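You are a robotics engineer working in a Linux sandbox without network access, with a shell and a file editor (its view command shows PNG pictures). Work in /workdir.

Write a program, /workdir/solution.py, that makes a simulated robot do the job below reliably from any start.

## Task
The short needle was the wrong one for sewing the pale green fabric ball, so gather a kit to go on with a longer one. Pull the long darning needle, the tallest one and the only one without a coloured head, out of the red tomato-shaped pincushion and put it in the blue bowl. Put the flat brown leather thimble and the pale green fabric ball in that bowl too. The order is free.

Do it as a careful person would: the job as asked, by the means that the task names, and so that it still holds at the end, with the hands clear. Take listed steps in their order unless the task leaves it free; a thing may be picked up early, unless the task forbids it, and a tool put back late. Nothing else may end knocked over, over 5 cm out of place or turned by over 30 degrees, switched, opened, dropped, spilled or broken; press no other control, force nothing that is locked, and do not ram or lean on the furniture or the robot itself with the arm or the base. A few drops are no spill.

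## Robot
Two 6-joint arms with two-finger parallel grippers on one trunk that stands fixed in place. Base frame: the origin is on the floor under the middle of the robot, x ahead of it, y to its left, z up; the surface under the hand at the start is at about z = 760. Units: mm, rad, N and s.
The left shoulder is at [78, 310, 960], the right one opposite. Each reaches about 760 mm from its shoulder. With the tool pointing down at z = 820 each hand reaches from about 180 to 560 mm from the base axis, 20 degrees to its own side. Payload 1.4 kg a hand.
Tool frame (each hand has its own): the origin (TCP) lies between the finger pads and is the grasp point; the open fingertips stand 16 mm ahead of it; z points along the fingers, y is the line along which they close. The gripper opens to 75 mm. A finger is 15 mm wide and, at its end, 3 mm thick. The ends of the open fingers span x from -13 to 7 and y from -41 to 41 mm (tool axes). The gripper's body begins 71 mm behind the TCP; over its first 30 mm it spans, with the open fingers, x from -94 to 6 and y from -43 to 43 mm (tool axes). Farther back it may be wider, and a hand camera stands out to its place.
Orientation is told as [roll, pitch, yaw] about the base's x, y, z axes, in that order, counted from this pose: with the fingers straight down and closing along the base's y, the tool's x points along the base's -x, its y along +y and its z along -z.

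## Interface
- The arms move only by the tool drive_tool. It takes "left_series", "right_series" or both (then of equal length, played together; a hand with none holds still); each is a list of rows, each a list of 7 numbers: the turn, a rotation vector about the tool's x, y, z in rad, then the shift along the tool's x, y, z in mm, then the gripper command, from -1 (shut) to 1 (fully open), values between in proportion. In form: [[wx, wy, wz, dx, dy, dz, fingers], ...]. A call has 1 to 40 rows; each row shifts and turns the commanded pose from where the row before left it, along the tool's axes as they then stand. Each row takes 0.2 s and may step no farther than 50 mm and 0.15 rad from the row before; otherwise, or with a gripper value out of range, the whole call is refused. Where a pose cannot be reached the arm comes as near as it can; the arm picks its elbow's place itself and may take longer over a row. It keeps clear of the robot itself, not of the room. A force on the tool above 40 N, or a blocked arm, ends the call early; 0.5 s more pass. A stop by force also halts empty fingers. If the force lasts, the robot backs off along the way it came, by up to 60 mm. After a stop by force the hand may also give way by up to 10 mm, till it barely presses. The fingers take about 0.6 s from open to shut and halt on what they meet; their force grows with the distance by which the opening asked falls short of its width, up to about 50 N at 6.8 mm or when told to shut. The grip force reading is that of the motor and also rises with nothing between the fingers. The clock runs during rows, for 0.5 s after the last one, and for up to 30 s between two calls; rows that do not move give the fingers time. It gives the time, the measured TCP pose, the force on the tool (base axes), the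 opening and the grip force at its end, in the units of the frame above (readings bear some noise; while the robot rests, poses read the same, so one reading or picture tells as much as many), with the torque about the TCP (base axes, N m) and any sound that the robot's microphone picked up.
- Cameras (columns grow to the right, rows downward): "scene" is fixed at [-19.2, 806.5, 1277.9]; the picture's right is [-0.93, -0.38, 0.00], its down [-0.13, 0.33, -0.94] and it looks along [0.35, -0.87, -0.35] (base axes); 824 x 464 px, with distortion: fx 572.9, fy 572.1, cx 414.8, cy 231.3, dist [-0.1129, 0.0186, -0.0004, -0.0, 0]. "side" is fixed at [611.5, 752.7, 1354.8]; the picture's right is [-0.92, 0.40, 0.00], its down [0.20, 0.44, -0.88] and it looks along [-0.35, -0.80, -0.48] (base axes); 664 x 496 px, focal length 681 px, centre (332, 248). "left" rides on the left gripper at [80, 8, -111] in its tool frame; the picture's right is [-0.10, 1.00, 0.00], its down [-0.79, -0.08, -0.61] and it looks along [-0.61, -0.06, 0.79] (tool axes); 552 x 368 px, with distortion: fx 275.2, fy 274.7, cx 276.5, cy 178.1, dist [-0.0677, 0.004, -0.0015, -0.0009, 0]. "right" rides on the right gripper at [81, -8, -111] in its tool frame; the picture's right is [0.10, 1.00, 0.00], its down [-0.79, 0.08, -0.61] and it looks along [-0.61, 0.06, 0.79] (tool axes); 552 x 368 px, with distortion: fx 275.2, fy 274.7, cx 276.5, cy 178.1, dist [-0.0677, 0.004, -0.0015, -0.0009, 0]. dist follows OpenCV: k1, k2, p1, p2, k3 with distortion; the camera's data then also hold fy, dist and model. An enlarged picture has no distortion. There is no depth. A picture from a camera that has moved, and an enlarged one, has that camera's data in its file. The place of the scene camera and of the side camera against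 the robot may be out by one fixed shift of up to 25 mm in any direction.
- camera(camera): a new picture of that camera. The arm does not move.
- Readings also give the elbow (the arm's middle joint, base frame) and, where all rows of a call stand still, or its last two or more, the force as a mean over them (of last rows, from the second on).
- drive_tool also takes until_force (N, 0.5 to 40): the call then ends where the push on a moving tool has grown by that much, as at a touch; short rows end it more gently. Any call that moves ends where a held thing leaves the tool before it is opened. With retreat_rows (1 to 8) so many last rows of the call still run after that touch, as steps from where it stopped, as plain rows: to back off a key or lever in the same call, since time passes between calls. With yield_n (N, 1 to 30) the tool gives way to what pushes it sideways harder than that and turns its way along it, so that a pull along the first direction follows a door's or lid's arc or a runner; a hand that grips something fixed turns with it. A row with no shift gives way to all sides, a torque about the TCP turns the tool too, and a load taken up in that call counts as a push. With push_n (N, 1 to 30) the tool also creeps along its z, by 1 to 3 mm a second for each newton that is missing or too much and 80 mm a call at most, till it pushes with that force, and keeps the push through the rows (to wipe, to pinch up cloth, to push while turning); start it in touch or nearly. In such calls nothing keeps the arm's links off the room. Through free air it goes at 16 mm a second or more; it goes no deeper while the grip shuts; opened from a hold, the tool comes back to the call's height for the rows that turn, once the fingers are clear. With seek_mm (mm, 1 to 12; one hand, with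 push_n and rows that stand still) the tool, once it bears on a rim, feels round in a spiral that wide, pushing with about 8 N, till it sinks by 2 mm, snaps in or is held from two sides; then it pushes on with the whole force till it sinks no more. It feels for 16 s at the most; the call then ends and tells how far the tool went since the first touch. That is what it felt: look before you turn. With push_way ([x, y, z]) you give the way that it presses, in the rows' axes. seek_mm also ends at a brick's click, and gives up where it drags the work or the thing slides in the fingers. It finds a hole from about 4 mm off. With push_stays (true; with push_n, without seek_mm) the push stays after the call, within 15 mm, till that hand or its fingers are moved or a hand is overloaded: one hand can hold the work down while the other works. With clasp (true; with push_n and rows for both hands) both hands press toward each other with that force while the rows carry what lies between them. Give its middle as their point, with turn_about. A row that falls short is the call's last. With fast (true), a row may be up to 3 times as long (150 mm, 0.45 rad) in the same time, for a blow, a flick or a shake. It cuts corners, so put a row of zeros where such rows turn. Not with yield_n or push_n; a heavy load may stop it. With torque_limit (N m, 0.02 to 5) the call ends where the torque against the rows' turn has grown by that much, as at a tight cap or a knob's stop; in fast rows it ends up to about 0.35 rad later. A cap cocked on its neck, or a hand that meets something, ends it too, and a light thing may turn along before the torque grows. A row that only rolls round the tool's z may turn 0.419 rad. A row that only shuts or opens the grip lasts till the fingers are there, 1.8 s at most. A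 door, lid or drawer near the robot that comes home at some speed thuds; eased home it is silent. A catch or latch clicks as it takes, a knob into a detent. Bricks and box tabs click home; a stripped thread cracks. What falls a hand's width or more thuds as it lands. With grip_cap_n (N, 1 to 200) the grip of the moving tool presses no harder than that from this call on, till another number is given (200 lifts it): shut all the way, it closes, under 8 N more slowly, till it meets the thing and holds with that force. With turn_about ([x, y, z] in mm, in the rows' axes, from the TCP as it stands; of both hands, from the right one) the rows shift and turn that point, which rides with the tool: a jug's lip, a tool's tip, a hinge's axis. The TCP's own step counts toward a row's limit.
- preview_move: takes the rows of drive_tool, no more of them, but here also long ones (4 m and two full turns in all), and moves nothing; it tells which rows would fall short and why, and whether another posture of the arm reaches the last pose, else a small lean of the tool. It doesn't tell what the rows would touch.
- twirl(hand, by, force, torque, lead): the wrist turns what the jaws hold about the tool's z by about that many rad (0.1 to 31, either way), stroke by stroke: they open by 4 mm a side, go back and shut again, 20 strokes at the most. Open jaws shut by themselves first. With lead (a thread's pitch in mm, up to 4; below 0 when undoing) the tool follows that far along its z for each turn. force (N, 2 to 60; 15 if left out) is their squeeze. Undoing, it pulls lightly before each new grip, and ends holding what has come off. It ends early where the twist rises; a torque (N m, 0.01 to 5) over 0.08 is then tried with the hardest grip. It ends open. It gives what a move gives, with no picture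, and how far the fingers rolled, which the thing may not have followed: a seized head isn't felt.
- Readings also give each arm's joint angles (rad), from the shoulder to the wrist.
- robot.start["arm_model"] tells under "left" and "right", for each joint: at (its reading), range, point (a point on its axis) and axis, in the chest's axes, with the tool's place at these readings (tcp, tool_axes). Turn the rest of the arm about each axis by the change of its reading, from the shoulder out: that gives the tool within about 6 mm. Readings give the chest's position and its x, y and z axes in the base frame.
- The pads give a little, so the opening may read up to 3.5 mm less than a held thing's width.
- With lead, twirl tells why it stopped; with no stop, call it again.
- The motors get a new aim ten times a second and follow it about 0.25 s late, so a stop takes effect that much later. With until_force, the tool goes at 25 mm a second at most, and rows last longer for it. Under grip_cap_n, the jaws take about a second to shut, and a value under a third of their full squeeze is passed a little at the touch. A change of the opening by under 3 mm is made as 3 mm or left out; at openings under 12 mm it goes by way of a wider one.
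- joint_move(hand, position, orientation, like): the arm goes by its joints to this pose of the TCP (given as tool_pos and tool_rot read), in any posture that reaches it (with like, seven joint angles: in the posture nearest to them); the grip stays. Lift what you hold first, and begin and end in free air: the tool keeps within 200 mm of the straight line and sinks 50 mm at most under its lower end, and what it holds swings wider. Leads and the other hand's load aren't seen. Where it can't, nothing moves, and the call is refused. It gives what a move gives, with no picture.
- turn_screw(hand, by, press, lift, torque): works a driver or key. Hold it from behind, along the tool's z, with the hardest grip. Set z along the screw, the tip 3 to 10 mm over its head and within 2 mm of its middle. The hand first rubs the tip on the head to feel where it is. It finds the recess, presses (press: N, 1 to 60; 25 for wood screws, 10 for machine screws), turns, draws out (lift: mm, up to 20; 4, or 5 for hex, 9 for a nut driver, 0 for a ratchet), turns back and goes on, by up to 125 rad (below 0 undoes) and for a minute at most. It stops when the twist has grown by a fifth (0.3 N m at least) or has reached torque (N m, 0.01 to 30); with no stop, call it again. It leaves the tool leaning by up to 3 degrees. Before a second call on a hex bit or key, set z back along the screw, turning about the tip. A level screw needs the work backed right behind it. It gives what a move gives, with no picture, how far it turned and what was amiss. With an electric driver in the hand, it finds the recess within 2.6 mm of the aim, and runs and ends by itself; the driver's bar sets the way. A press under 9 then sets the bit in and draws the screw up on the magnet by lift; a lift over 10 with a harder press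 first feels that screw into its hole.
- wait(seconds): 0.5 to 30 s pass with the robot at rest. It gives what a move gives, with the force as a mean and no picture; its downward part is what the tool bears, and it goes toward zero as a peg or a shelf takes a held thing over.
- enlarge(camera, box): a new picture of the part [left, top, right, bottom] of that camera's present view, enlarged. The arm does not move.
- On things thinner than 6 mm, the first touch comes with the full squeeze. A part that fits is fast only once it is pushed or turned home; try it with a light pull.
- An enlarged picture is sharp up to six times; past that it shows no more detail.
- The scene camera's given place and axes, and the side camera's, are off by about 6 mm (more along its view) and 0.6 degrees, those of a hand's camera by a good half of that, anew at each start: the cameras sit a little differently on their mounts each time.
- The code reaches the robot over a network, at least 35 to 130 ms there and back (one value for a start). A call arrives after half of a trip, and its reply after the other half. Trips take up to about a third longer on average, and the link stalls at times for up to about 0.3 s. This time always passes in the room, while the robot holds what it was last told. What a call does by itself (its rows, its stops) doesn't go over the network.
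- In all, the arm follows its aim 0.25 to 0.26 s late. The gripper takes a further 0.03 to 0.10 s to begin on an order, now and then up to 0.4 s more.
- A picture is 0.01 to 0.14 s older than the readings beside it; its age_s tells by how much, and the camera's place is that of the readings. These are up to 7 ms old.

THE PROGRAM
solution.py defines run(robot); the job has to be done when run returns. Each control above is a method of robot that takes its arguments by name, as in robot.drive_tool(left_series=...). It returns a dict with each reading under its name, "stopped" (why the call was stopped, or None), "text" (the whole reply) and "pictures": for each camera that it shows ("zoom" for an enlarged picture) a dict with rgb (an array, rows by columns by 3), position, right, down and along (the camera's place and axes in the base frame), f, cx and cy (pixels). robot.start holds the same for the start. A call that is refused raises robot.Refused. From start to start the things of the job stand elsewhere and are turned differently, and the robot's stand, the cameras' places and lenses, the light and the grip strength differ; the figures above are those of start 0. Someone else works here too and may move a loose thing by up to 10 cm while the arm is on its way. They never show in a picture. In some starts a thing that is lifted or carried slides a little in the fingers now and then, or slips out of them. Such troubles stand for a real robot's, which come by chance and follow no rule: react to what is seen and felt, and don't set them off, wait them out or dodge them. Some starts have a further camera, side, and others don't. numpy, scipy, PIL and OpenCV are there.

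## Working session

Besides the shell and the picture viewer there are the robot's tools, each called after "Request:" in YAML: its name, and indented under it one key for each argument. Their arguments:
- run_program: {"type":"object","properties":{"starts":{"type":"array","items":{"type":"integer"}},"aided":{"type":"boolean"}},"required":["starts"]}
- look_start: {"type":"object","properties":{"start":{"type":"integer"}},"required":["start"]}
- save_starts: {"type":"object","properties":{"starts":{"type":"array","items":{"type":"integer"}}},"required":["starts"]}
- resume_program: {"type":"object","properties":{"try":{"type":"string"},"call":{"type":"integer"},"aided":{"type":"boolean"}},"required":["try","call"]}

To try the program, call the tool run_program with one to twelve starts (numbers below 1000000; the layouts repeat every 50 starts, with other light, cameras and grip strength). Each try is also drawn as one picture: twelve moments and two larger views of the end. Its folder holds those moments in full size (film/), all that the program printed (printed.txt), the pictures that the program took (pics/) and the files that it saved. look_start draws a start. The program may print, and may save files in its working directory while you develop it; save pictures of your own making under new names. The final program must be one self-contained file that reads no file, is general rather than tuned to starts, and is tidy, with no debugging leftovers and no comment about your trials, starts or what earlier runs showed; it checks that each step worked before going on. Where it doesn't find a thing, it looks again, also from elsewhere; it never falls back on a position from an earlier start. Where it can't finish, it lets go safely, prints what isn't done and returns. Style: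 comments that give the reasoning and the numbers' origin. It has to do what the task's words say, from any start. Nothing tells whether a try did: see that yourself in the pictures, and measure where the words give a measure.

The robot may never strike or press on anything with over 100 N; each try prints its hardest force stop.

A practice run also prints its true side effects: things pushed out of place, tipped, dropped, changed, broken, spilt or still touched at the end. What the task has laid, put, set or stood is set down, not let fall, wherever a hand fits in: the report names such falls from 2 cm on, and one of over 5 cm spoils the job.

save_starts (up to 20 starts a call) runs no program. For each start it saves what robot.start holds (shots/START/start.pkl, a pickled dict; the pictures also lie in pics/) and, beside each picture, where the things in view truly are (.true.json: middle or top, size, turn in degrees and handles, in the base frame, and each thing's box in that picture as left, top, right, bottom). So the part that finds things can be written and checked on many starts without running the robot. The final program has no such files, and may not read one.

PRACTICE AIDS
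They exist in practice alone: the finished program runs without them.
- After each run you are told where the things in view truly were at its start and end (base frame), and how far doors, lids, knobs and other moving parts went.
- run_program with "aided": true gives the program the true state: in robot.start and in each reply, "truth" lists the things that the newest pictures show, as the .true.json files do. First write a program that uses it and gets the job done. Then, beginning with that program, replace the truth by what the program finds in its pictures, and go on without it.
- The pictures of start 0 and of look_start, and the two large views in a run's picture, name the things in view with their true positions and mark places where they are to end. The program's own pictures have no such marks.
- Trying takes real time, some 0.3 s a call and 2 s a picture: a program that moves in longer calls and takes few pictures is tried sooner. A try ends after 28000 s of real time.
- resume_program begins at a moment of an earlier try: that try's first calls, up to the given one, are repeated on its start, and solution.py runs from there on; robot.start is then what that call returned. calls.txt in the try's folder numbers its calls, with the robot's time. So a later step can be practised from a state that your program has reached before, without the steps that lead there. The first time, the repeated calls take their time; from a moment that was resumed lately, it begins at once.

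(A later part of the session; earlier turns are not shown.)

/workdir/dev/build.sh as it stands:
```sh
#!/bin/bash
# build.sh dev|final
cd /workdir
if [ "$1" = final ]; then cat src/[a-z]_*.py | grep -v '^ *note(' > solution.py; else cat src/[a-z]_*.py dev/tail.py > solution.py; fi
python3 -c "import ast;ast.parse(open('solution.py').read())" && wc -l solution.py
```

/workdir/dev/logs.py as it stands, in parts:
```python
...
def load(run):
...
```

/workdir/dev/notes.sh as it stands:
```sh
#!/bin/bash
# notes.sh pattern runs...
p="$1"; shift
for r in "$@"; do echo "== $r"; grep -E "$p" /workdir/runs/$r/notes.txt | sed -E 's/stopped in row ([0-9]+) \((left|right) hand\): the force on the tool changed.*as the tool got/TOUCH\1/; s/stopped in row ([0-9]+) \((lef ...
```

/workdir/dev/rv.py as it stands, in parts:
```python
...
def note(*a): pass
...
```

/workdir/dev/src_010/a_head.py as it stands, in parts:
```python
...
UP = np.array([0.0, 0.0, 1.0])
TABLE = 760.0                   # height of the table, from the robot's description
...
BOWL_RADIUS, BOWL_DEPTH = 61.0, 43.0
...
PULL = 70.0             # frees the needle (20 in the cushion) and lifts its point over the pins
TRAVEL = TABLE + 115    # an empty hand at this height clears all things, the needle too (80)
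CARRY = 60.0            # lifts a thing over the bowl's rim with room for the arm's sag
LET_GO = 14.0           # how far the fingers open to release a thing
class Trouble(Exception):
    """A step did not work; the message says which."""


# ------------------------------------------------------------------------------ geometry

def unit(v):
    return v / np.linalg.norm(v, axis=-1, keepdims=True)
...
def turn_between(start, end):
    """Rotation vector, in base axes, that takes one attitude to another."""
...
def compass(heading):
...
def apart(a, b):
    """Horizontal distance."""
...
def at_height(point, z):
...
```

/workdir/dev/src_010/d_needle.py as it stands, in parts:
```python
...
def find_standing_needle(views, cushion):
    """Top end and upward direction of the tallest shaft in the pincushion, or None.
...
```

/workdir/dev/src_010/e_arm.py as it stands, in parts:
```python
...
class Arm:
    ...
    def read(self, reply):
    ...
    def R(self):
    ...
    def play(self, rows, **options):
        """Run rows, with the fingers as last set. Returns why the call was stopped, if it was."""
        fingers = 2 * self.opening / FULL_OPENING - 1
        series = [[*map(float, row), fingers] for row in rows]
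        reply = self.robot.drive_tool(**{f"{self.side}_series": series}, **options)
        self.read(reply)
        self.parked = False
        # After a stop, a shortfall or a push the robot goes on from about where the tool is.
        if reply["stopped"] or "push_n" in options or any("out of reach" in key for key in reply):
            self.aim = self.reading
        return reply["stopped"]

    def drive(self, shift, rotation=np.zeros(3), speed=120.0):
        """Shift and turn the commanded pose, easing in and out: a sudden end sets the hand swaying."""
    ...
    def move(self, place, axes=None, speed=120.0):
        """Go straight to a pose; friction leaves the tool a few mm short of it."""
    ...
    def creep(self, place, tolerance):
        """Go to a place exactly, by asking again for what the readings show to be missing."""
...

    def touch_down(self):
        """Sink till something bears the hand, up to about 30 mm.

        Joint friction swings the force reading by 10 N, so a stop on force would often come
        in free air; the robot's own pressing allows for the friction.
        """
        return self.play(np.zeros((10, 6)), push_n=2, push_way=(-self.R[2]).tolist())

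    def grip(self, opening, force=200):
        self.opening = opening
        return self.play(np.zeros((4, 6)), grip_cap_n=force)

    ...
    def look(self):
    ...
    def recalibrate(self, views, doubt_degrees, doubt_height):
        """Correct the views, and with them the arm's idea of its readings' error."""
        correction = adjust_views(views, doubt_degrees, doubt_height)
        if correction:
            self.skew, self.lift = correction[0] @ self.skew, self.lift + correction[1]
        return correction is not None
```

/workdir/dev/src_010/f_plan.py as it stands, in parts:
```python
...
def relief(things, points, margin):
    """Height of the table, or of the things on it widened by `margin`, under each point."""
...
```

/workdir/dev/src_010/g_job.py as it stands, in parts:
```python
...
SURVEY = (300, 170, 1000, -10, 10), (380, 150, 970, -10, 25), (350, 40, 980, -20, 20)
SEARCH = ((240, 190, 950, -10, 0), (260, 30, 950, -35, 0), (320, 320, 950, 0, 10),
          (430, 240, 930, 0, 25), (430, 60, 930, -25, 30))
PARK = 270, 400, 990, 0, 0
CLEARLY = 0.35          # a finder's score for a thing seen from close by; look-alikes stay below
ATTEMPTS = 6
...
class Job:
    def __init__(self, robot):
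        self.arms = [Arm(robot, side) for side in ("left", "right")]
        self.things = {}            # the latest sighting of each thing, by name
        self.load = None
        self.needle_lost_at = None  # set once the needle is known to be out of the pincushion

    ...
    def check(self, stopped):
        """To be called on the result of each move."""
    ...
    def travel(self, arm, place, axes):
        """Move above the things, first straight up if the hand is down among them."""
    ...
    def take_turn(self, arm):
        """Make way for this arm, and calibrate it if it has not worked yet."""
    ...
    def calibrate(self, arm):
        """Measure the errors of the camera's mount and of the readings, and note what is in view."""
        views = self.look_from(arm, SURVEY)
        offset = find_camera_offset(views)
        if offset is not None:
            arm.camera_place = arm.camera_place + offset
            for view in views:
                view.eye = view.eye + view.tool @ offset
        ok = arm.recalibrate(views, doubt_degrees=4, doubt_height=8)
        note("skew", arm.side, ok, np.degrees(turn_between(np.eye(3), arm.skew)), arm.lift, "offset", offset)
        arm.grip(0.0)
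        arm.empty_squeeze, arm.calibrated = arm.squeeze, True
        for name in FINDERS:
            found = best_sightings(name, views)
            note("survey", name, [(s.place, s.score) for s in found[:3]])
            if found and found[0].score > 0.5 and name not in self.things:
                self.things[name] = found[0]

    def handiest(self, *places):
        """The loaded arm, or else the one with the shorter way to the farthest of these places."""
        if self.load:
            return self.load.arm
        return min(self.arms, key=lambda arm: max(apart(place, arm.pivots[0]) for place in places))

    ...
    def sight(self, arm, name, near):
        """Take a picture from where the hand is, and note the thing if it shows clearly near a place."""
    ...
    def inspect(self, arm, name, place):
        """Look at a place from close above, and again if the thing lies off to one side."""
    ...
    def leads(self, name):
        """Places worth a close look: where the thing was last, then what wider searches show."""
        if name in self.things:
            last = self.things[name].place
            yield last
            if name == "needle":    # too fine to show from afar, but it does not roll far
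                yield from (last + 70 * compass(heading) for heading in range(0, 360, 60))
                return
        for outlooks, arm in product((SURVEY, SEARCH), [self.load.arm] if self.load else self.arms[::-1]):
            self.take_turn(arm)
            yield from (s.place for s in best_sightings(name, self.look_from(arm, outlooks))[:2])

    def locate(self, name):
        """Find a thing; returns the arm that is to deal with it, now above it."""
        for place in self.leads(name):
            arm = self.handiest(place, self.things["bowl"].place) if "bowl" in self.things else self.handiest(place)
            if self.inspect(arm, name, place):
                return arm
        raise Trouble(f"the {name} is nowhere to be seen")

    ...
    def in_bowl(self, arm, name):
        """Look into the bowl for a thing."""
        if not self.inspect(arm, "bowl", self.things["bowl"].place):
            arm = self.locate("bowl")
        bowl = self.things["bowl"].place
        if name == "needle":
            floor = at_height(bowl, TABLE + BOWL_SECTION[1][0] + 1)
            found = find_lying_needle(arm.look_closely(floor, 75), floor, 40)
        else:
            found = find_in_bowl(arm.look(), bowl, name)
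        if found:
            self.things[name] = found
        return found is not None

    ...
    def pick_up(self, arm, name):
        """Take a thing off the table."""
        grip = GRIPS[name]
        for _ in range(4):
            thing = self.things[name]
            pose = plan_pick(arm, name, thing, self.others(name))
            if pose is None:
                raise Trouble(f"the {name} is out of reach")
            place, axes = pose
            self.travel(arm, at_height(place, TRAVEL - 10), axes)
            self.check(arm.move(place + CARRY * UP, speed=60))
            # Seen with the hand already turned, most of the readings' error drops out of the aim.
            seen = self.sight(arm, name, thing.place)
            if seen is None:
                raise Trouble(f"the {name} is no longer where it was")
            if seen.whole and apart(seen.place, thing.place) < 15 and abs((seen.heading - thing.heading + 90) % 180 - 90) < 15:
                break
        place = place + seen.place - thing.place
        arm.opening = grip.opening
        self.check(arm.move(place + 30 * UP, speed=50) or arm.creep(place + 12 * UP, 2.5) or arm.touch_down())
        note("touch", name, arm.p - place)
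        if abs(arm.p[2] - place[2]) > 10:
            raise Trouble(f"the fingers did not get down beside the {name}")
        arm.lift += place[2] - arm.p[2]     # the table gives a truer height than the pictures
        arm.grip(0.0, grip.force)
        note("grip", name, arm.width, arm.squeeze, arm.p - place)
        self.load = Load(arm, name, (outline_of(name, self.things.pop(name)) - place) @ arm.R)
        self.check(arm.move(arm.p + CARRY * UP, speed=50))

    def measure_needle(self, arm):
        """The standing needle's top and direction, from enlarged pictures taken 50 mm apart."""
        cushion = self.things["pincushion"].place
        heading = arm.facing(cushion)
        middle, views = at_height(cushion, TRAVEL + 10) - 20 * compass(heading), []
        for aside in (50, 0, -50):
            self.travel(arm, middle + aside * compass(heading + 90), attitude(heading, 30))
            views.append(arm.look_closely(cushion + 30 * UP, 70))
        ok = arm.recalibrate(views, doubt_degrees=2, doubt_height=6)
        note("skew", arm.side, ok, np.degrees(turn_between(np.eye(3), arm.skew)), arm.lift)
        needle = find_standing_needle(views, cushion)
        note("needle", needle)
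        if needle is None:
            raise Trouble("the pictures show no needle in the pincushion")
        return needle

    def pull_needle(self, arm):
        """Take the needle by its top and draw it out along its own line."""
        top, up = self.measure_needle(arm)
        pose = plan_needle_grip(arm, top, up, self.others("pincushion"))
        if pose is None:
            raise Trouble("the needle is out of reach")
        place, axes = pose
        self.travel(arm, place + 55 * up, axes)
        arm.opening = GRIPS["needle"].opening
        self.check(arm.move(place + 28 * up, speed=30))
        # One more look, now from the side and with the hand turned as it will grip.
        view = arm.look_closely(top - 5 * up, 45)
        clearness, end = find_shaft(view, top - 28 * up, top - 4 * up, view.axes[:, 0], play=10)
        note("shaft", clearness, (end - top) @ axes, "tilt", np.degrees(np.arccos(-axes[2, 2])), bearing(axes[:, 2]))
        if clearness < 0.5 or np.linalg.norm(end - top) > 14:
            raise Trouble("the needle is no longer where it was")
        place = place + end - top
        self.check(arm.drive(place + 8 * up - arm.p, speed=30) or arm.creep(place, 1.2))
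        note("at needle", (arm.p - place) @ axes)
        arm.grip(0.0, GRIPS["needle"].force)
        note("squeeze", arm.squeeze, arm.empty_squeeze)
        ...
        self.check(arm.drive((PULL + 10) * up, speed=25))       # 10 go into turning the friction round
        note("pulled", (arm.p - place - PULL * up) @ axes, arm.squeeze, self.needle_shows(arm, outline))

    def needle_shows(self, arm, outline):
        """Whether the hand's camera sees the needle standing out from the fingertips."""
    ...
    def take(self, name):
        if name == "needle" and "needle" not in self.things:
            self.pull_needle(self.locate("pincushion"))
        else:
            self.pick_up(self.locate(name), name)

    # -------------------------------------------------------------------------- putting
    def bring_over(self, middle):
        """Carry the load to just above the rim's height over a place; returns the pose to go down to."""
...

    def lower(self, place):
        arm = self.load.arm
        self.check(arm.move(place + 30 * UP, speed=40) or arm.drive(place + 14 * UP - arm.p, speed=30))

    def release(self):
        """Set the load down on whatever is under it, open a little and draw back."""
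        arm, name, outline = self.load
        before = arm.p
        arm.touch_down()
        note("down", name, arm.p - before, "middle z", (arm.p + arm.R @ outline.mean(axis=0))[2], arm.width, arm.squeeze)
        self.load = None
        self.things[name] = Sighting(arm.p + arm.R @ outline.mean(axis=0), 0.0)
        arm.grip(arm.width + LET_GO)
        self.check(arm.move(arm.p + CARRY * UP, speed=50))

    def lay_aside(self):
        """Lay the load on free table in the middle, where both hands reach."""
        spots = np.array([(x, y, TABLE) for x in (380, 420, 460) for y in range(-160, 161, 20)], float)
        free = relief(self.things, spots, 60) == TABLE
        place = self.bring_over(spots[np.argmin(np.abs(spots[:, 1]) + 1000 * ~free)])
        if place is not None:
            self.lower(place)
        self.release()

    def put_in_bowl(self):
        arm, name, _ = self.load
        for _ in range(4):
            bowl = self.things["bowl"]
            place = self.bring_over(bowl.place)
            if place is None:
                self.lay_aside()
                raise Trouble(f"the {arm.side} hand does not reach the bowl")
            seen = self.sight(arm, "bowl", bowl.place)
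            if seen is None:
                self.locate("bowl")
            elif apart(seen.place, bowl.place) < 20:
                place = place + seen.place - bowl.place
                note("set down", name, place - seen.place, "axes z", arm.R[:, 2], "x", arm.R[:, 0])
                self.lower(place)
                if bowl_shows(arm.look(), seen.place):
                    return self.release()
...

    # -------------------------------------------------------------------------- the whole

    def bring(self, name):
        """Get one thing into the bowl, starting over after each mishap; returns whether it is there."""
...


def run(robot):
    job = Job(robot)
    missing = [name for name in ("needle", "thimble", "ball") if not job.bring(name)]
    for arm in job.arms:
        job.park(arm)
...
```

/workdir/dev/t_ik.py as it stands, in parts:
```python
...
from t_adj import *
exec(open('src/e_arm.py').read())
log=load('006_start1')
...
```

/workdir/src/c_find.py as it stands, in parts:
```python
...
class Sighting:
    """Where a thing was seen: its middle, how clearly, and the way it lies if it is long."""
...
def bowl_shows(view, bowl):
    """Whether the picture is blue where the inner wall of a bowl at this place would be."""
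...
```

```bash
cd /workdir && sed -i "s/if t\['name'\] in last and t\['name'\] not in ([^)]*):/if t['name'] in last and t['name'] in ('scrap bowl','pincushion'):/" dev/moves.py && python3 dev/moves.py 010_start5 010_start4 008_start1 008_start3 008_start6 | cut -c1-330
python3 - <<'E'
s=open('src/e_arm.py').read()
s=s.replace('''        # After a stop, a shortfall or a push the robot goes on from about where the tool is.
        if reply["stopped"] or "push_n" in options or any("out of reach" in key for key in reply):''','''        # After a stop or a shortfall the robot goes on from about where the tool is.
        if reply["stopped"] or any("out of reach" in key for key in reply):''')
a=s.index('    def touch_down('); b=s.index('    def grip(')
s=s[:a]+'''    def touch_down(self, height):
        """Sink onto something that should stop the TCP at about this height.

        A stop on force would often come in free air, as joint friction swings the reading by
        10 N. But the arm gives by 3 mm per N, so it can simply aim 20 lower: 8 for the friction's
        lag, 6 for the doubt in the height, and the rest presses with a few N.
        """
        return self.drive((height - 20 - self.lift - self.aim[0][2]) * UP, speed=20)

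'''+s[b:]
s=s.replace('''            self.skew, self.lift = correction[0] @ self.skew, self.lift + correction[1]
        return correction is not None
''','''            self.skew, self.lift = correction[0] @ self.skew, self.lift + correction[1]
        note("skew", self.side, correction is not None, np.degrees(turn_between(np.eye(3), self.skew)), self.lift)
''')
open('src/e_arm.py','w').write(s)

s=open('src/a_head.py').read()
s=s.replace("CARRY = 60.0            # lifts a thing over the bowl's rim with room for the arm's sag","CARRY = 75.0            # lifts a thing over the bowl's rim (43), though the arm may sag by 15")
s=s.replace('''    """A step did not work; the message says which."""
''','''    """A step did not work; the message says which."""


class Missing(Trouble):
    """A search from all sides has not found a thing."""
''')
open('src/a_head.py','w').write(s)

s=open('src/g_job.py').read()
s=s.replace("CLEARLY = 0.35 ","CLEARLY = 0.3  ")
s=s.replace("        self.needle_lost_at = None  # set once the needle is known to be out of the pincushion","        self.needle_drawn = False   # set once the needle has been seen in the fingers")
s=s.replace('''        ok = arm.recalibrate(views, doubt_degrees=4, doubt_height=8)
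        note("skew", arm.side, ok, np.degrees(turn_between(np.eye(3), arm.skew)), arm.lift, "offset", offset)
''','''        arm.recalibrate(views, doubt_degrees=4, doubt_height=8)
        note("offset", offset)
''')
s=s.replace('''        ok = arm.recalibrate(views, doubt_degrees=2, doubt_height=6)
        note("skew", arm.side, ok, np.degrees(turn_between(np.eye(3), arm.skew)), arm.lift)
        needle = find_standing_needle(views, cushion)
        note("needle", needle)
        if needle is None:
            raise Trouble("the pictures show no needle in the pincushion")
        return needle

    def pull_needle(self, arm):
        """Take the needle by its top and draw it out along its own line."""
        top, up = self.measure_needle(arm)
''','''        arm.recalibrate(views, doubt_degrees=2, doubt_height=6)
        return find_standing_needle(views, cushion)

    def pull_needle(self, arm, top, up):
        """Take the needle by its top and draw it out along its own line."""
        note("needle", top, up)
''')
s=s.replace('''        note("pulled", (arm.p - place - PULL * up) @ axes, arm.squeeze, self.needle_shows(arm, outline))
''','''        self.needle_drawn = self.needle_shows(arm, outline)
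        note("pulled", (arm.p - place - PULL * up) @ axes, arm.squeeze, self.needle_drawn)
''')
s=s.replace('''        if name == "needle" and "needle" not in self.things:
            self.pull_needle(self.locate("pincushion"))
        else:
            self.pick_up(self.locate(name), name)
''','''        if name == "needle" and not self.needle_drawn:
            arm = self.locate("pincushion")
            standing = self.measure_needle(arm)
            if standing:
                return self.pull_needle(arm, *standing)
            if "needle" not in self.things:     # else it may have come out and fallen in an earlier pull
                raise Trouble("the pictures show no needle in the pincushion")
        return self.pick_up(self.locate(name), name)
''')
s=s.replace('''            if name == "needle":    # too fine to show from afar, but it does not roll far
                yield from (last + 70 * compass(heading) for heading in range(0, 360, 60))
                return
        for outlooks, arm in product((SURVEY, SEARCH), [self.load.arm] if self.load else self.arms[::-1]):
''','''        if name == "needle":        # too fine to show from afar, but it lies near the way it was carried
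            yield from (last + 70 * compass(heading) for heading in range(0, 360, 60))
            yield from np.linspace(*(at_height(self.things[end].place, TABLE) for end in ("pincushion", "bowl")), 4)
            return
        for outlooks, arm in product((SURVEY, SEARCH), self.arms[::-1]):
''')
s=s.replace('''        """The loaded arm, or else the one with the shorter way to the farthest of these places."""
        if self.load:
            return self.load.arm
''','''        """The arm with the shorter way to the farthest of these places."""
''')
s=s.replace('raise Trouble(f"the {name} is nowhere to be seen")','raise Missing(f"the {name} is nowhere to be seen")')
s=s.replace('''        self.check(arm.move(place + 30 * UP, speed=50) or arm.creep(place + 12 * UP, 2.5) or arm.touch_down())
''','''        self.check(arm.move(place + 30 * UP, speed=50) or arm.creep(place + 12 * UP, 2.5) or arm.touch_down(place[2]))
''')
s=s.replace("            self.travel(arm, at_height(place, TRAVEL - 10), axes)\n","            self.travel(arm, at_height(place, TRAVEL), axes)\n")
a=s.index('    def lower('); b=s.index('    # -------------------------------------------------------------------------- the whole')
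s=s[:a]+'''    def lower(self, place):
        """Go down to where the load is about to land."""
        arm = self.load.arm
        self.check(arm.move(place + 30 * UP, speed=40) or arm.drive(place + 12 * UP - arm.p, speed=30))

    def release(self, place):
        """Set the load down, open a little and draw back; 3 mm too deep presses with about 1 N."""
        arm, name, outline = self.load
        self.check(arm.drive(place - 3 * UP - arm.p, speed=20))
        note("down", name, arm.p - place, "middle z", (arm.p + arm.R @ outline.mean(axis=0))[2], arm.width, arm.squeeze)
        self.load = None
        self.things[name] = Sighting(arm.p + arm.R @ outline.mean(axis=0), 0.0)
        arm.grip(arm.width + LET_GO)
        self.check(arm.move(place + CARRY * UP, speed=50))

    def lay_aside(self):
        """Lay the load on free table, as near the middle as may be, where both hands reach."""
        spots = np.array([(x, y, TABLE) for y in sorted(range(-240, 241, 30), key=abs) for x in (420, 380)], float)
        for spot in spots[relief(self.things, spots, 60) == TABLE]:
            place = self.bring_over(spot)
            if place is not None:
                self.lower(place)
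                return self.release(place)
        raise Trouble("there is no free place within reach")

    def put_in_bowl(self):
        """Carry the load to the bowl, following that if it has been moved, and set it down in it."""
        arm, name, _ = self.load
        for _ in range(4):
            bowl = self.things["bowl"]
            place = self.bring_over(bowl.place)
            if place is None:
                break
            seen = self.sight(arm, "bowl", bowl.place)
            if seen is None and not self.inspect(arm, "bowl", bowl.place):
                break
            if seen and apart(seen.place, bowl.place) < 20:
                place = place + seen.place - bowl.place
                note("set down", name, place - seen.place, "axes z", arm.R[:, 2], "x", arm.R[:, 0])
                self.lower(place)
                if bowl_shows(arm.look(), seen.place):
                    return self.release(place)
                self.check(arm.move(place + CARRY * UP, speed=50))
        # A wider search is for an empty hand: from high up, a slip would be a long fall.
        self.lay_aside()
        self.locate("bowl")
        raise Trouble(f"the {arm.side} hand did not get to the bowl")

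'''+s[b:]
a=s.index('    def bring(self, name):'); b=s.index('def run(robot):')
s=s[:a]+'''    def try_to_bring(self, name):
        """Go on with one thing from wherever it is now, till it is seen in the bowl."""
        if not self.load:
            if "bowl" not in self.things:
                self.take_turn(self.arms[0])
                self.locate("bowl")
            bowl = self.things["bowl"].place
            near = name in self.things and apart(self.things[name].place, bowl) < 2 * BOWL_RADIUS
            if near and self.in_bowl(self.handiest(bowl), name):
                return
            self.take(name)
        arm = self.load.arm
        self.put_in_bowl()
        if not self.in_bowl(arm, name):
            raise Trouble("it does not show in the bowl")

    def bring(self, name):
        """Get one thing into the bowl, starting over after each mishap; returns whether it is there."""
        searches = 0
        for attempt in range(ATTEMPTS):
            try:
                self.try_to_bring(name)
                return True
            except Trouble as trouble:
                print(f"{name}, attempt {attempt + 1}: {trouble}")
                note("TROUBLE", name, trouble)
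                searches += isinstance(trouble, Missing)
                if searches == 2:
                    break
        if self.load:
            self.lay_aside()
        return False


'''+s[b:]
s=s.replace('''    job = Job(robot)
    missing''','''    job = Job(robot)
    job.take_turn(job.arms[0])
    missing''').replace('''                self.take_turn(self.arms[0])
                self.locate("bowl")''','''                self.locate("bowl")''')
open('src/g_job.py','w').write(s)
E
dev/build.sh dev
```

```text
010_start5 pincushion[30-31] [-8.0, 4.0, 0.0] 6deg; scrap bowl[41-42] [2.0, 1.0, 2.0] 0deg; scrap bowl[42-43] [2.0, 0.0, 1.0] 5deg; scrap bowl[43-44] [3.0, -3.0, -3.0] 8deg; scrap bowl[73-74] [-2.0, 4.0, 0.0] 0deg
010_start4 pincushion[33-34] [-5.0, 3.0, 0.0] 6deg; scrap bowl[44-45] [1.0, 2.0, 1.0] 2deg; scrap bowl[45-46] [2.0, 2.0, 2.0] 5deg; scrap bowl[46-47] [3.0, 3.0, -3.0] 8deg; scrap bowl[76-77] [-10.0, 41.0, 0.0] 0deg
008_start1 pincushion[24-25] [-4.0, 3.0, 0.0] 3deg
008_start3 pincushion[21-22] [-1.0, 5.0, 0.0] 2deg
008_start6 pincushion[21-22] [-2.0, 3.0, 0.0] 2deg; scrap bowl[30-31] [1.0, 1.0, 2.0] 0deg; scrap bowl[31-32] [-1.0, -1.0, -2.0] 1deg
1296 solution.py
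```

Request:
run_program:
  starts: [2,4,12,8,5,7]
  aided: true

```text
start 2: the program ran to its end; ended at 191 s after 120 calls; force stops 0; side effects: none; picture: runs/011_start2/film.png
truly, at the start (base frame, mm): scrap bowl middle [403.0, 94.0, 782.0], turned 48.0 degrees; leather thimble middle [490.0, -228.0, 766.0], turned -144.0 degrees; fabric ball middle [430.0, -80.0, 775.0], turned -90.0 degrees
truly, at the end (base frame, mm): long darning needle middle [420.0, 90.0, 767.0], turned -128.0 degrees; scrap bowl middle [409.0, 95.0, 782.0], turned 51.0 degrees; leather thimble middle [415.0, 94.0, 774.0], turned -145.0 degrees; fabric ball middle [407.0, 118.0, 783.0], turned -53.0 degrees; threaded needle middle [407.0, 112.0, 791.0], turned 117.0 degrees; glass-headed pin middle [547.0, 208.0, 802.0], turned -11.0 degrees; glass-headed pin middle [561.0, 222.0, 804.0], turned -63.0 degrees; glass-headed pin middle [554.0, 190.0, 804.0], turned 40.0 degrees; pincushion middle [570.0, 203.0, 782.0], turned 100.0 degrees; glass-headed pin middle [571.0, 180.0, 802.0], turned 92.0 degrees; glass-headed pin middle [593.0, 209.0, 802.0], turned -166.0 degrees; glass-headed pin middle [586.0, 191.0, 804.0], turned 143.0 degrees
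truly, parts that move: bail of the pot of finished beads turns from 0 (shut) to 165 (open) degrees: -0 at the start, -0 to -0 on the way, -0 at the end; sewing box lid turns from 0 (shut) to 93 (open) degrees: -0 at the start, -0 to -0 on the way, -0 at the end; second drawer of the notions chest slides from 0 (shut) to 140 (open) mm: 0 at the start, 0 to 0 on the way, 0 at the end; top drawer of the notions chest slides from 0 (shut) to 140 (open) mm: 0 at the start, 0 to 0 on the way, 0 at the end; third drawer of the notions chest slides from 0 (shut) to 140 (open) mm: 0 at the start, 0 to 0 on the way, 0 at the end; lid of the recipe box turns from 0 (shut) to 110 (open) degrees: -0 at the start, -0 to -0 on the way, -0 at the end; bottom drawer of the notions chest slides from 0 (shut) to 140 (open) mm: 0 at the start, 0 to 0 on the way, 0 at the end
All three things are in the bowl.

start 4: the program ran to its end; ended at 174 s after 117 calls; force stops 0; side effects: none; picture: runs/011_start4/film.png
truly, at the start (base frame, mm): scrap bowl middle [488.0, -6.0, 782.0], turned 92.0 degrees; leather thimble middle [551.0, -184.0, 766.0], turned -97.0 degrees; fabric ball middle [430.0, -130.0, 775.0], turned -90.0 degrees; finished fabric bead middle [655.0, 479.0, 777.0], turned -90.0 degrees
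truly, at the end (base frame, mm): long darning needle middle [486.0, -6.0, 767.0], turned -103.0 degrees; scrap bowl middle [488.0, -6.0, 782.0], turned 92.0 degrees; leather thimble middle [477.0, -3.0, 774.0], turned -131.0 degrees; fabric ball middle [504.0, -10.0, 783.0], turned -100.0 degrees; glass-headed pin middle [546.0, 159.0, 802.0], turned -17.0 degrees; glass-headed pin middle [551.0, 140.0, 804.0], turned 35.0 degrees; pincushion middle [568.0, 152.0, 782.0], turned 95.0 degrees; glass-headed pin middle [566.0, 129.0, 802.0], turned 86.0 degrees; glass-headed pin middle [591.0, 156.0, 802.0], turned -171.0 degrees; finished fabric bead middle [655.0, 479.0, 777.0], turned -90.0 degrees; glass-headed pin middle [583.0, 138.0, 804.0], turned 138.0 degrees
truly, parts that move: bail of the pot of finished beads turns from 0 (shut) to 165 (open) degrees: -0 at the start, -0 to -0 on the way, -0 at the end; sewing box lid turns from 0 (shut) to 93 (open) degrees: -0 at the start, -0 to -0 on the way, -0 at the end; bail of the small aluminium pot turns from 0 (shut) to 165 (open) degrees: -0 at the start, -0 to -0 on the way, -0 at the end; top drawer of the notions chest slides from 0 (shut) to 140 (open) mm: 0 at the start, 0 to 0 on the way, 0 at the end
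All three things are in the bowl.

start 12: the program ran to its end; ended at 188 s after 120 calls; force stops 0; side effects: none; picture: runs/011_start12/film.png
truly, at the start (base frame, mm): scrap bowl middle [529.0, 4.0, 782.0], turned -171.0 degrees; leather thimble middle [509.0, -293.0, 766.0], turned -79.0 degrees; fabric ball middle [430.0, -130.0, 775.0], turned -90.0 degrees
truly, at the end (base frame, mm): long darning needle middle [540.0, 9.0, 767.0], turned -90.0 degrees; scrap bowl middle [533.0, 9.0, 782.0], turned -161.0 degrees; leather thimble middle [556.0, 15.0, 778.0], turned 3.0 degrees; fabric ball middle [520.0, -3.0, 783.0], turned -73.0 degrees; glass-headed pin middle [542.0, 163.0, 802.0], turned -18.0 degrees; glass-headed pin middle [558.0, 174.0, 804.0], turned -69.0 degrees; glass-headed pin middle [548.0, 144.0, 804.0], turned 33.0 degrees; pincushion middle [565.0, 155.0, 782.0], turned 93.0 degrees; glass-headed pin middle [562.0, 132.0, 802.0], turned 85.0 degrees; glass-headed pin middle [588.0, 158.0, 802.0], turned -172.0 degrees; glass-headed pin middle [579.0, 141.0, 804.0], turned 136.0 degrees
truly, parts that move: sewing box lid turns from 0 (shut) to 93 (open) degrees: -0 at the start, -0 to -0 on the way, -0 at the end; second drawer of the notions chest slides from 0 (shut) to 140 (open) mm: 0 at the start, 0 to 0 on the way, 0 at the end; top drawer of the notions chest slides from 0 (shut) to 140 (open) mm: 0 at the start, 0 to 0 on the way, 0 at the end; third drawer of the notions chest slides from 0 (shut) to 140 (open) mm: 0 at the start, 0 to 0 on the way, 0 at the end; lid of the recipe box turns from 0 (shut) to 110 (open) degrees: -0 at the start, -0 to -0 on the way, -0 at the end; bottom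 drawer of the notions chest slides from 0 (shut) to 140 (open) mm: 0 at the start, 0 to 0 on the way, 0 at the end
All three things are in the bowl.

start 8: the program ran to its end; ended at 174 s after 117 calls; force stops 0; side effects: none; picture: runs/011_start8/film.png
truly, at the start (base frame, mm): scrap bowl middle [338.0, 52.0, 782.0], turned -6.0 degrees; leather thimble middle [462.0, -179.0, 766.0], turned -20.0 degrees; fabric ball middle [330.0, -80.0, 775.0], turned -90.0 degrees; sewing box lid middle [642.0, -231.0, 813.0], turned to -0.0 degrees (shut 0.0, open 93.0); pot of finished beads middle [580.0, 515.0, 790.0], turned 10.0 degrees; finished fabric bead middle [580.0, 486.0, 777.0], turned -90.0 degrees; finished fabric bead middle [580.0, 515.0, 777.0], turned -90.0 degrees; finished fabric bead middle [580.0, 543.0, 777.0], turned -90.0 degrees; pincushion middle [470.0, 200.0, 782.0], turned 90.0 degrees; sewing box middle [642.0, -231.0, 785.0], turned -91.0 degrees; finished fabric bead middle [605.0, 501.0, 777.0], turned -90.0 degrees; bail of the pot of finished beads middle [630.0, 524.0, 822.0], turned to -0.0 degrees (shut 0.0, open 165.0); finished fabric bead middle [605.0, 529.0, 777.0], turned -90.0 degrees
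truly, at the end (base frame, mm): long darning needle middle [335.0, 44.0, 767.0], turned -157.0 degrees; scrap bowl middle [338.0, 52.0, 782.0], turned -7.0 degrees; leather thimble middle [331.0, 49.0, 774.0], turned -25.0 degrees; fabric ball middle [352.0, 65.0, 783.0], turned -97.0 degrees; glass-headed pin middle [444.0, 210.0, 802.0], turned -16.0 degrees; glass-headed pin middle [449.0, 192.0, 804.0], turned 35.0 degrees; glass-headed pin middle [489.0, 207.0, 802.0], turned -171.0 degrees; glass-headed pin middle [465.0, 180.0, 802.0], turned 86.0 degrees; pincushion middle [466.0, 204.0, 782.0], turned 95.0 degrees; glass-headed pin middle [481.0, 190.0, 804.0], turned 138.0 degrees; pot of finished beads middle [580.0, 515.0, 790.0], turned 10.0 degrees; top drawer of the notions chest middle [681.0, -410.0, 945.0], slid to 0.0 (shut 0.0, open 140.0); bail of the pot of finished beads middle [630.0, 524.0, 822.0], turned to -0.0 degrees (shut 0.0, open 165.0); second drawer of the notions chest middle [681.0, -410.0, 889.0], slid to 0.0 (shut 0.0, open 140.0); lid of the recipe box middle [696.0, -396.0, 1001.0], turned to -0.0 degrees (shut 0.0, open 110.0); flat box for recipe sheets middle [698.0, -396.0, 994.0], turned -90.0 degrees
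truly, parts that move: sewing box lid turns from 0 (shut) to 93 (open) degrees: -0 at the start, -0 to -0 on the way, -0 at the end; bail of the pot of finished beads turns from 0 (shut) to 165 (open) degrees: -0 at the start, -0 to -0 on the way, -0 at the end; top drawer of the notions chest slides from 0 (shut) to 140 (open) mm: 0 at the start, 0 to 0 on the way, 0 at the end; second drawer of the notions chest slides from 0 (shut) to 140 (open) mm: 0 at the start, 0 to 0 on the way, 0 at the end; lid of the recipe box turns from 0 (shut) to 110 (open) degrees: -0 at the start, -0 to -0 on the way, -0 at the end; third drawer of the notions chest slides from 0 (shut) to 140 (open) mm: 0 at the start, 0 to 0 on the way, 0 at the end
All three things are in the bowl.

start 5: the program ran to its end; ended at 184 s after 120 calls; force stops 0; side effects: none; picture: runs/011_start5/film.png
truly, at the start (base frame, mm): scrap bowl middle [439.0, 84.0, 782.0], turned -121.0 degrees; leather thimble middle [568.0, -128.0, 766.0], turned -1.0 degrees; fabric ball middle [430.0, -130.0, 775.0], turned -90.0 degrees
truly, at the end (base frame, mm): long darning needle middle [435.0, 81.0, 767.0], turned -125.0 degrees; scrap bowl middle [441.0, 85.0, 782.0], turned -118.0 degrees; leather thimble middle [450.0, 80.0, 774.0], turned 24.0 degrees; fabric ball middle [439.0, 103.0, 783.0], turned -66.0 degrees; glass-headed pin middle [546.0, 157.0, 802.0], turned -17.0 degrees; glass-headed pin middle [561.0, 169.0, 804.0], turned -68.0 degrees; pincushion middle [569.0, 150.0, 782.0], turned 94.0 degrees; glass-headed pin middle [592.0, 153.0, 802.0], turned -171.0 degrees
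truly, parts that move: sewing box lid turns from 0 (shut) to 93 (open) degrees: -0 at the start, -0 to -0 on the way, -0 at the end
All three things are in the bowl.

start 7: the program ran to its end; ended at 194 s after 130 calls; force stops 0; side effects: none; picture: runs/011_start7/film.png
truly, at the start (base frame, mm): scrap bowl middle [359.0, -20.0, 782.0], turned 24.0 degrees; leather thimble middle [451.0, -211.0, 766.0], turned -135.0 degrees; fabric ball middle [380.0, -180.0, 775.0], turned -90.0 degrees; pot of finished beads middle [630.0, 415.0, 790.0], turned 10.0 degrees; finished fabric bead middle [630.0, 415.0, 777.0], turned -90.0 degrees; finished fabric bead middle [630.0, 443.0, 777.0], turned -90.0 degrees; finished fabric bead middle [630.0, 386.0, 777.0], turned -90.0 degrees; pincushion middle [520.0, 100.0, 782.0], turned 90.0 degrees; finished fabric bead middle [655.0, 429.0, 777.0], turned -90.0 degrees; finished fabric bead middle [655.0, 400.0, 777.0], turned -90.0 degrees; bail of the pot of finished beads middle [680.0, 424.0, 822.0], turned to -0.0 degrees (shut 0.0, open 165.0)
truly, at the end (base frame, mm): long darning needle middle [362.0, -26.0, 767.0], turned -134.0 degrees; scrap bowl middle [366.0, -22.0, 782.0], turned 32.0 degrees; leather thimble middle [357.0, -25.0, 774.0], turned -133.0 degrees; fabric ball middle [386.0, -31.0, 783.0], turned -120.0 degrees; glass-headed pin middle [494.0, 114.0, 802.0], turned -19.0 degrees; glass-headed pin middle [509.0, 126.0, 804.0], turned -71.0 degrees; pot of finished beads middle [630.0, 415.0, 790.0], turned 10.0 degrees; glass-headed pin middle [498.0, 96.0, 804.0], turned 32.0 degrees; finished fabric bead middle [630.0, 415.0, 777.0], turned -90.0 degrees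; finished fabric bead middle [630.0, 443.0, 777.0], turned -90.0 degrees; pincushion middle [516.0, 106.0, 782.0], turned 92.0 degrees; glass-headed pin middle [539.0, 109.0, 802.0], turned -174.0 degrees; glass-headed pin middle [513.0, 83.0, 802.0], turned 84.0 degrees; finished fabric bead middle [655.0, 400.0, 777.0], turned -90.0 degrees; finished fabric bead middle [655.0, 429.0, 777.0], turned -90.0 degrees; glass-headed pin middle [530.0, 92.0, 804.0], turned 135.0 degrees
truly, parts that move: bail of the pot of finished beads turns from 0 (shut) to 165 (open) degrees: -0 at the start, -0 to -0 on the way, -0 at the end; sewing box lid turns from 0 (shut) to 93 (open) degrees: -0 at the start, -0 to -0 on the way, -0 at the end
All three things are in the bowl.
```

```bash
cd /workdir && R=$(ls runs | grep ^011); python3 dev/moves.py $R | sed 's/scrap //g' | cut -c1-300; dev/notes.sh 'set down needle|down needle|touch|TROUBLE|!!|sound' $R | cut -c1-130; sed -n '/survey/!p' runs/011_start7/notes.txt | cut -c1-150 | sed -n '18,50p'
```

```text
011_start12 pincushion[30-31] [-5.0, 5.0, 0.0] 3deg; bowl[42-43] [3.0, 3.0, 1.0] 8deg; bowl[43-44] [1.0, 2.0, -1.0] 3deg
011_start2 pincushion[32-33] [2.0, -1.0, 0.0] 1deg; pincushion[33-34] [-2.0, 4.0, 0.0] 9deg; bowl[45-46] [2.0, 3.0, 4.0] -1deg; bowl[46-47] [1.0, -1.0, -4.0] 5deg; bowl[83-84] [3.0, -2.0, 0.0] 1deg
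011_start4 pincushion[30-31] [-3.0, 3.0, 0.0] 5deg
011_start5 pincushion[32-33] [2.0, -1.0, 0.0] -1deg; pincushion[33-34] [-3.0, 1.0, 0.0] 5deg
011_start7 pincushion[30-31] [-5.0, 6.0, 0.0] 1deg; bowl[53-54] [3.0, -1.0, -1.0] 6deg; bowl[93-94] [3.0, -2.0, 0.0] 0deg
011_start8 pincushion[30-31] [-5.0, 4.0, 0.0] 4deg
== 011_start12
[37] set down needle [ 1.3 27.8 -5. ] axes z [ 0.2 -0.  -1. ] x [-0.2 -1.  -0. ]
[42] down needle [ 3.  -4.   1.5] middle z 783.01 0.00 42.50
[70] touch thimble [ 1.3  0.2 -4. ]
[101] touch ball [0.1 0.1 1.2]
== 011_start2
[40] set down needle [13.5 16.  -8.8] axes z [-0.1 -0.1 -1. ] x [-0.6 -0.8  0.2]
[45] down needle [ 2.8 -5.7  3.5] middle z 784.17 0.00 45.00
[73] touch thimble [ 1.5 -1.  -4.6]
[102] touch ball [-0.5 -0.3  0.3]
== 011_start4
[37] set down needle [10.9 24.  -4.4] axes z [ 0.2 -0.1 -1. ] x [-0.4 -0.9 -0. ]
[42] down needle [ 1.2 -1.7  3.1] middle z 784.40 0.00 50.40
[70] touch thimble [1.6 0.2 0.3]
[98] touch ball [ 2.1  0.4 -0.4]
== 011_start5
[40] set down needle [14.3 16.7 -8. ] axes z [-0.1 -0.1 -1. ] x [-0.6 -0.7  0.2]
[45] down needle [-0.5 -0.1  1.6] middle z 781.95 0.00 48.50
[73] touch thimble [-1.2  1.   1.1]
[101] touch ball [0.4 1.7 0.5]
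== 011_start7
[43] set down needle [15.4 13.8 -8.6] axes z [-0.  -0.2 -1. ] x [-0.8 -0.5  0.2]
[52] down needle [ 0.1 -0.9 -1.2] middle z 778.86 0.00 48.20
[80] touch thimble [1.4 0.2 1.3]
[111] touch ball [ 0.8  0.6 -0.5]
== 011_start8
[37] set down needle [19.  10.2 -8. ] axes z [-0.1 -0.1 -1. ] x [-0.9 -0.5  0.2]
[42] down needle [ 0.1 -1.   2.5] middle z 782.52 0.00 54.90
[70] touch thimble [0.6 0.4 3.8]
[98] touch ball [0.2 0.4 0.9]
[52] in hand 0.94
[52] down needle [ 0.1 -0.9 -1.2] middle z 778.86 0.00 48.20
[57] sight bowl (([367. -33. 803.] 0.89 0.00 True))
[59] lying needle 0.90 [367.5 -36.9 767.5] 46.09 5
[69] skew right True [-4.  -0.7  2.6] -1.57
[69] offset [ 1.7 -3.3 -0.4]
[73] sight thimble (([ 457.  -212.1  766. ] 0.92 227.21 True))
[77] sight thimble (([ 458.2 -210.3  766. ] 0.71 225.78 True))
[80] touch thimble [1.4 0.2 1.3]
[81] grip thimble 19.20 15.70 [ 8.7 -3.1 -0.7]
[85] sight bowl (([360.  -9. 803.] 0.65 0.00 True))
[88] sight bowl (([359.  -9. 803.] 0.71 0.00 True))
[88] set down thimble [ -5.4  -5.4 -19.1] axes z [ 0.2  0.2 -0.9] x [-0.7 -0.7 -0.4]
[92] bowl shows 115 0.92
[93] down thimble [0.  0.2 2.5] middle z 775.37 19.00 17.30
[99] sight bowl (([363. -13. 803.] 0.81 0.00 True))
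[101] in bowl thimble 1065.29
[104] sight ball (([ 384.5 -179.4  775.5] 1.08 0.00 True))
[108] sight ball (([ 383.  -176.1  775.5] 1.05 0.00 True))
[111] touch ball [ 0.8  0.6 -0.5]
[112] grip ball 27.50 15.00 [ 4.1 -2.9 -0.2]
[116] sight bowl (([363. -12. 803.] 0.65 0.00 True))
[116] set down ball [  8.5   7.8 -12.3] axes z [ 0.   0.2 -1. ] x [-0.7 -0.7 -0.2]
[120] bowl shows 129 0.84
[121] down ball [2.1 2.3 6.3] middle z 794.89 24.60 16.30
[127] sight bowl (([363. -12. 803.] 0.66 0.00 True))
[129] in bowl ball 885.42
```

```bash
cd /workdir && python3 - <<'E'
s=open('src/e_arm.py').read()
a=s.index('    def touch_down('); b=s.index('    def grip(')
s=s[:a]+'''    def touch_down(self, height):
        """Sink onto something that should stop the TCP at about this height, and then rest on it lightly.

        A stop on force would often come in free air, as joint friction swings the reading by
        10 N. But the arm gives by 3 mm per N, so it can simply aim 20 lower: 8 for the friction's
        lag, 6 for the doubt in the height, and the rest presses with a few N.
        """
        return (self.drive((height - 20 - self.lift - self.aim[0][2]) * UP, speed=20)
                or self.drive((self.reading[0][2] - 4 - self.aim[0][2]) * UP, speed=40))

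'''+s[b:]
open('src/e_arm.py','w').write(s)
s=open('src/g_job.py').read()
s=s.replace('''        """Set the load down, open a little and draw back; 3 mm too deep presses with about 1 N."""''','''        """Set the load down without pressing, which would tip the bowl; open a little and draw back."""''')
s=s.replace("arm.drive(place - 3 * UP - arm.p, speed=20)","arm.drive(place + UP - arm.p, speed=20)")
open('src/g_job.py','w').write(s)
E
cat > dev/hook_aside.py <<'E'

_put = Job.put_in_bowl
def _put_later(self):
    done = self.__dict__.setdefault("_done", set())
    name = self.load.name
    if name not in done:
        done.add(name); self.lay_aside(); raise Trouble("dev: laid aside")
    return _put(self)
Job.put_in_bowl = _put_later
E
dev/build.sh dev; cat dev/hook_aside.py >> solution.py
```

```text
1297 solution.py
```

Request:
run_program:
  starts: [9,10,11,13]
  aided: true

```text
start 9: the program ran to its end; ended at 460 s after 297 calls; force stops 1, the hardest at 40 N; side effects: darning needle on the floor; darning needle was dropped, not set down; long darning needle was let fall 93 cm into its place; picture: runs/012_start9/film.png
truly, at the start (base frame, mm): scrap bowl middle [367.0, 63.0, 782.0], turned 70.0 degrees; leather thimble middle [445.0, -80.0, 766.0], turned 73.0 degrees; fabric ball middle [380.0, -80.0, 775.0], turned -90.0 degrees; pincushion middle [520.0, 200.0, 782.0], turned 90.0 degrees
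truly, at the end (base frame, mm): scrap bowl middle [368.0, 63.0, 782.0], turned 70.0 degrees; leather thimble middle [368.0, 68.0, 773.0], turned 85.0 degrees; fabric ball middle [348.0, 78.0, 784.0], turned -28.0 degrees; glass-headed pin middle [493.0, 212.0, 802.0], turned -18.0 degrees; glass-headed pin middle [508.0, 223.0, 804.0], turned -69.0 degrees; glass-headed pin middle [498.0, 193.0, 804.0], turned 33.0 degrees; glass-headed pin middle [513.0, 181.0, 802.0], turned 85.0 degrees; pincushion middle [515.0, 204.0, 782.0], turned 93.0 degrees; glass-headed pin middle [538.0, 207.0, 802.0], turned -172.0 degrees; glass-headed pin middle [530.0, 190.0, 804.0], turned 136.0 degrees; pot of finished beads middle [630.0, 515.0, 790.0], turned 10.0 degrees
truly, parts that move: sewing box lid turns from 0 (shut) to 93 (open) degrees: -0 at the start, -0 to -0 on the way, -0 at the end; bail of the small aluminium pot turns from 0 (shut) to 165 (open) degrees: -0 at the start, -0 to -0 on the way, -0 at the end; third drawer of the notions chest slides from 0 (shut) to 140 (open) mm: 0 at the start, 0 to 0 on the way, 0 at the end; bottom drawer of the notions chest slides from 0 (shut) to 140 (open) mm: 0 at the start, 0 to 0 on the way, 0 at the end; lid of the recipe box turns from 0 (shut) to 110 (open) degrees: -0 at the start, -0 to -0 on the way, -0 at the end; second drawer of the notions chest slides from 0 (shut) to 140 (open) mm: 0 at the start, 0 to 0 on the way, 0 at the end
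needle, attempt 1: dev: laid aside
needle, attempt 2: stopped in row 7 (right hand): the force on the tool passed its limit at 40 N (the readings are from after the stop); the commanded pose is now the measured one
needle, attempt 3: the needle is no longer where it was
needle, attempt 4: stopped in row 15 (right hand): the arm was blocked (hand on something outside); the commanded pose is now the measured one
needle, attempt 5: the needle is not in the fingers
needle, attempt 6: the needle is no longer where it was
thimble, attempt 1: dev: laid aside
ball, attempt 1: dev: laid aside
Not in the bowl: needle.

start 10: the program ran to its end; ended at 348 s after 224 calls; force stops 0; side effects: none; picture: runs/012_start10/film.png
truly, at the start (base frame, mm): scrap bowl middle [427.0, -2.0, 782.0], turned 96.0 degrees; leather thimble middle [543.0, -142.0, 766.0], turned -88.0 degrees; fabric ball middle [430.0, -130.0, 775.0], turned -90.0 degrees
truly, at the end (base frame, mm): scrap bowl middle [427.0, -2.0, 782.0], turned 96.0 degrees; leather thimble middle [422.0, -11.0, 773.0], turned -94.0 degrees; fabric ball middle [448.0, -2.0, 783.0], turned -123.0 degrees; glass-headed pin middle [541.0, 161.0, 802.0], turned -17.0 degrees; glass-headed pin middle [556.0, 173.0, 804.0], turned -68.0 degrees; glass-headed pin middle [547.0, 142.0, 804.0], turned 34.0 degrees; pincushion middle [564.0, 154.0, 782.0], turned 94.0 degrees; glass-headed pin middle [562.0, 130.0, 802.0], turned 86.0 degrees; glass-headed pin middle [587.0, 157.0, 802.0], turned -171.0 degrees; glass-headed pin middle [578.0, 140.0, 804.0], turned 137.0 degrees
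truly, parts that move: bail of the pot of finished beads turns from 0 (shut) to 165 (open) degrees: -0 at the start, -0 to -0 on the way, -0 at the end; sewing box lid turns from 0 (shut) to 93 (open) degrees: -0 at the start, -0 to -0 on the way, -0 at the end; second drawer of the notions chest slides from 0 (shut) to 140 (open) mm: 0 at the start, 0 to 0 on the way, 0 at the end
needle, attempt 1: dev: laid aside
needle, attempt 2: the needle is not in the fingers
needle, attempt 3: the needle is not in the fingers
needle, attempt 4: the needle is out of reach
needle, attempt 5: the needle is out of reach
needle, attempt 6: the needle is out of reach
thimble, attempt 1: dev: laid aside
ball, attempt 1: dev: laid aside
Not in the bowl: needle.

start 11: the program ran to its end; ended at 385 s after 255 calls; force stops 0; side effects: none; picture: runs/012_start11/film.png
truly, at the start (base frame, mm): scrap bowl middle [446.0, 20.0, 782.0], turned -101.0 degrees; leather thimble middle [510.0, -236.0, 766.0], turned 96.0 degrees; fabric ball middle [430.0, -180.0, 775.0], turned -90.0 degrees; pincushion middle [570.0, 100.0, 782.0], turned 90.0 degrees
truly, at the end (base frame, mm): long darning needle middle [382.0, -103.0, 760.0], turned -143.0 degrees; scrap bowl middle [442.0, 82.0, 782.0], turned -102.0 degrees; leather thimble middle [438.0, 90.0, 773.0], turned 129.0 degrees; fabric ball middle [463.0, 65.0, 787.0], turned -135.0 degrees; glass-headed pin middle [545.0, 110.0, 802.0], turned -19.0 degrees; glass-headed pin middle [560.0, 122.0, 804.0], turned -70.0 degrees
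truly, parts that move: sewing box lid turns from 0 (shut) to 93 (open) degrees: -0 at the start, -0 to -0 on the way, -0 at the end; bail of the pot of finished beads turns from 0 (shut) to 165 (open) degrees: -0 at the start, -0 to -0 on the way, -0 at the end
needle, attempt 1: dev: laid aside
needle, attempt 2: the needle is not in the fingers
needle, attempt 3: the needle is not in the fingers
needle, attempt 4: the needle is no longer where it was
needle, attempt 5: the needle is no longer where it was
needle, attempt 6: the needle is no longer where it was
thimble, attempt 1: dev: laid aside
ball, attempt 1: dev: laid aside
Not in the bowl: needle.

start 13: the program ran to its end; ended at 396 s after 248 calls; force stops 0; side effects: none; picture: runs/012_start13/film.png
truly, at the start (base frame, mm): scrap bowl middle [393.0, 28.0, 782.0], turned 104.0 degrees; leather thimble middle [459.0, -110.0, 766.0], turned -2.0 degrees; fabric ball middle [380.0, -130.0, 775.0], turned -90.0 degrees; finished fabric bead middle [605.0, 451.0, 777.0], turned -90.0 degrees; finished fabric bead middle [605.0, 479.0, 777.0], turned -90.0 degrees; pot of finished beads middle [630.0, 465.0, 790.0], turned 10.0 degrees; finished fabric bead middle [630.0, 465.0, 777.0], turned -90.0 degrees; finished fabric bead middle [630.0, 436.0, 777.0], turned -90.0 degrees; finished fabric bead middle [630.0, 493.0, 777.0], turned -90.0 degrees; pincushion middle [520.0, 150.0, 782.0], turned 90.0 degrees; finished fabric bead middle [655.0, 450.0, 777.0], turned -90.0 degrees; finished fabric bead middle [655.0, 479.0, 777.0], turned -90.0 degrees; bail of the pot of finished beads middle [680.0, 474.0, 822.0], turned to -0.0 degrees (shut 0.0, open 165.0)
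truly, at the end (base frame, mm): long darning needle middle [415.0, 192.0, 760.0], turned 121.0 degrees; scrap bowl middle [393.0, 28.0, 782.0], turned 104.0 degrees; leather thimble middle [401.0, 17.0, 773.0], turned 14.0 degrees; fabric ball middle [387.0, 54.0, 783.0], turned 78.0 degrees; glass-headed pin middle [494.0, 161.0, 802.0], turned -16.0 degrees; glass-headed pin middle [509.0, 173.0, 804.0], turned -67.0 degrees; glass-headed pin middle [500.0, 142.0, 804.0], turned 35.0 degrees; finished fabric bead middle [605.0, 451.0, 777.0], turned -90.0 degrees; finished fabric bead middle [605.0, 479.0, 777.0], turned -90.0 degrees; pincushion middle [517.0, 154.0, 782.0], turned 95.0 degrees; glass-headed pin middle [540.0, 158.0, 802.0], turned -170.0 degrees; glass-headed pin middle [515.0, 131.0, 802.0], turned 87.0 degrees; glass-headed pin middle [532.0, 140.0, 804.0], turned 138.0 degrees; pot of finished beads middle [630.0, 465.0, 790.0], turned 10.0 degrees; finished fabric bead middle [630.0, 465.0, 777.0], turned -90.0 degrees; finished fabric bead middle [630.0, 493.0, 777.0], turned -90.0 degrees
truly, parts that move: bail of the pot of finished beads turns from 0 (shut) to 165 (open) degrees: -0 at the start, -0 to -0 on the way, -0 at the end; sewing box lid turns from 0 (shut) to 93 (open) degrees: -0 at the start, -0 to -0 on the way, -0 at the end
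needle, attempt 1: dev: laid aside
needle, attempt 2: the needle is not in the fingers
needle, attempt 3: the needle is not in the fingers
needle, attempt 4: the needle is out of reach
needle, attempt 5: the needle is out of reach
needle, attempt 6: the needle is not in the fingers
thimble, attempt 1: dev: laid aside
ball, attempt 1: dev: laid aside
Not in the bowl: needle.
```

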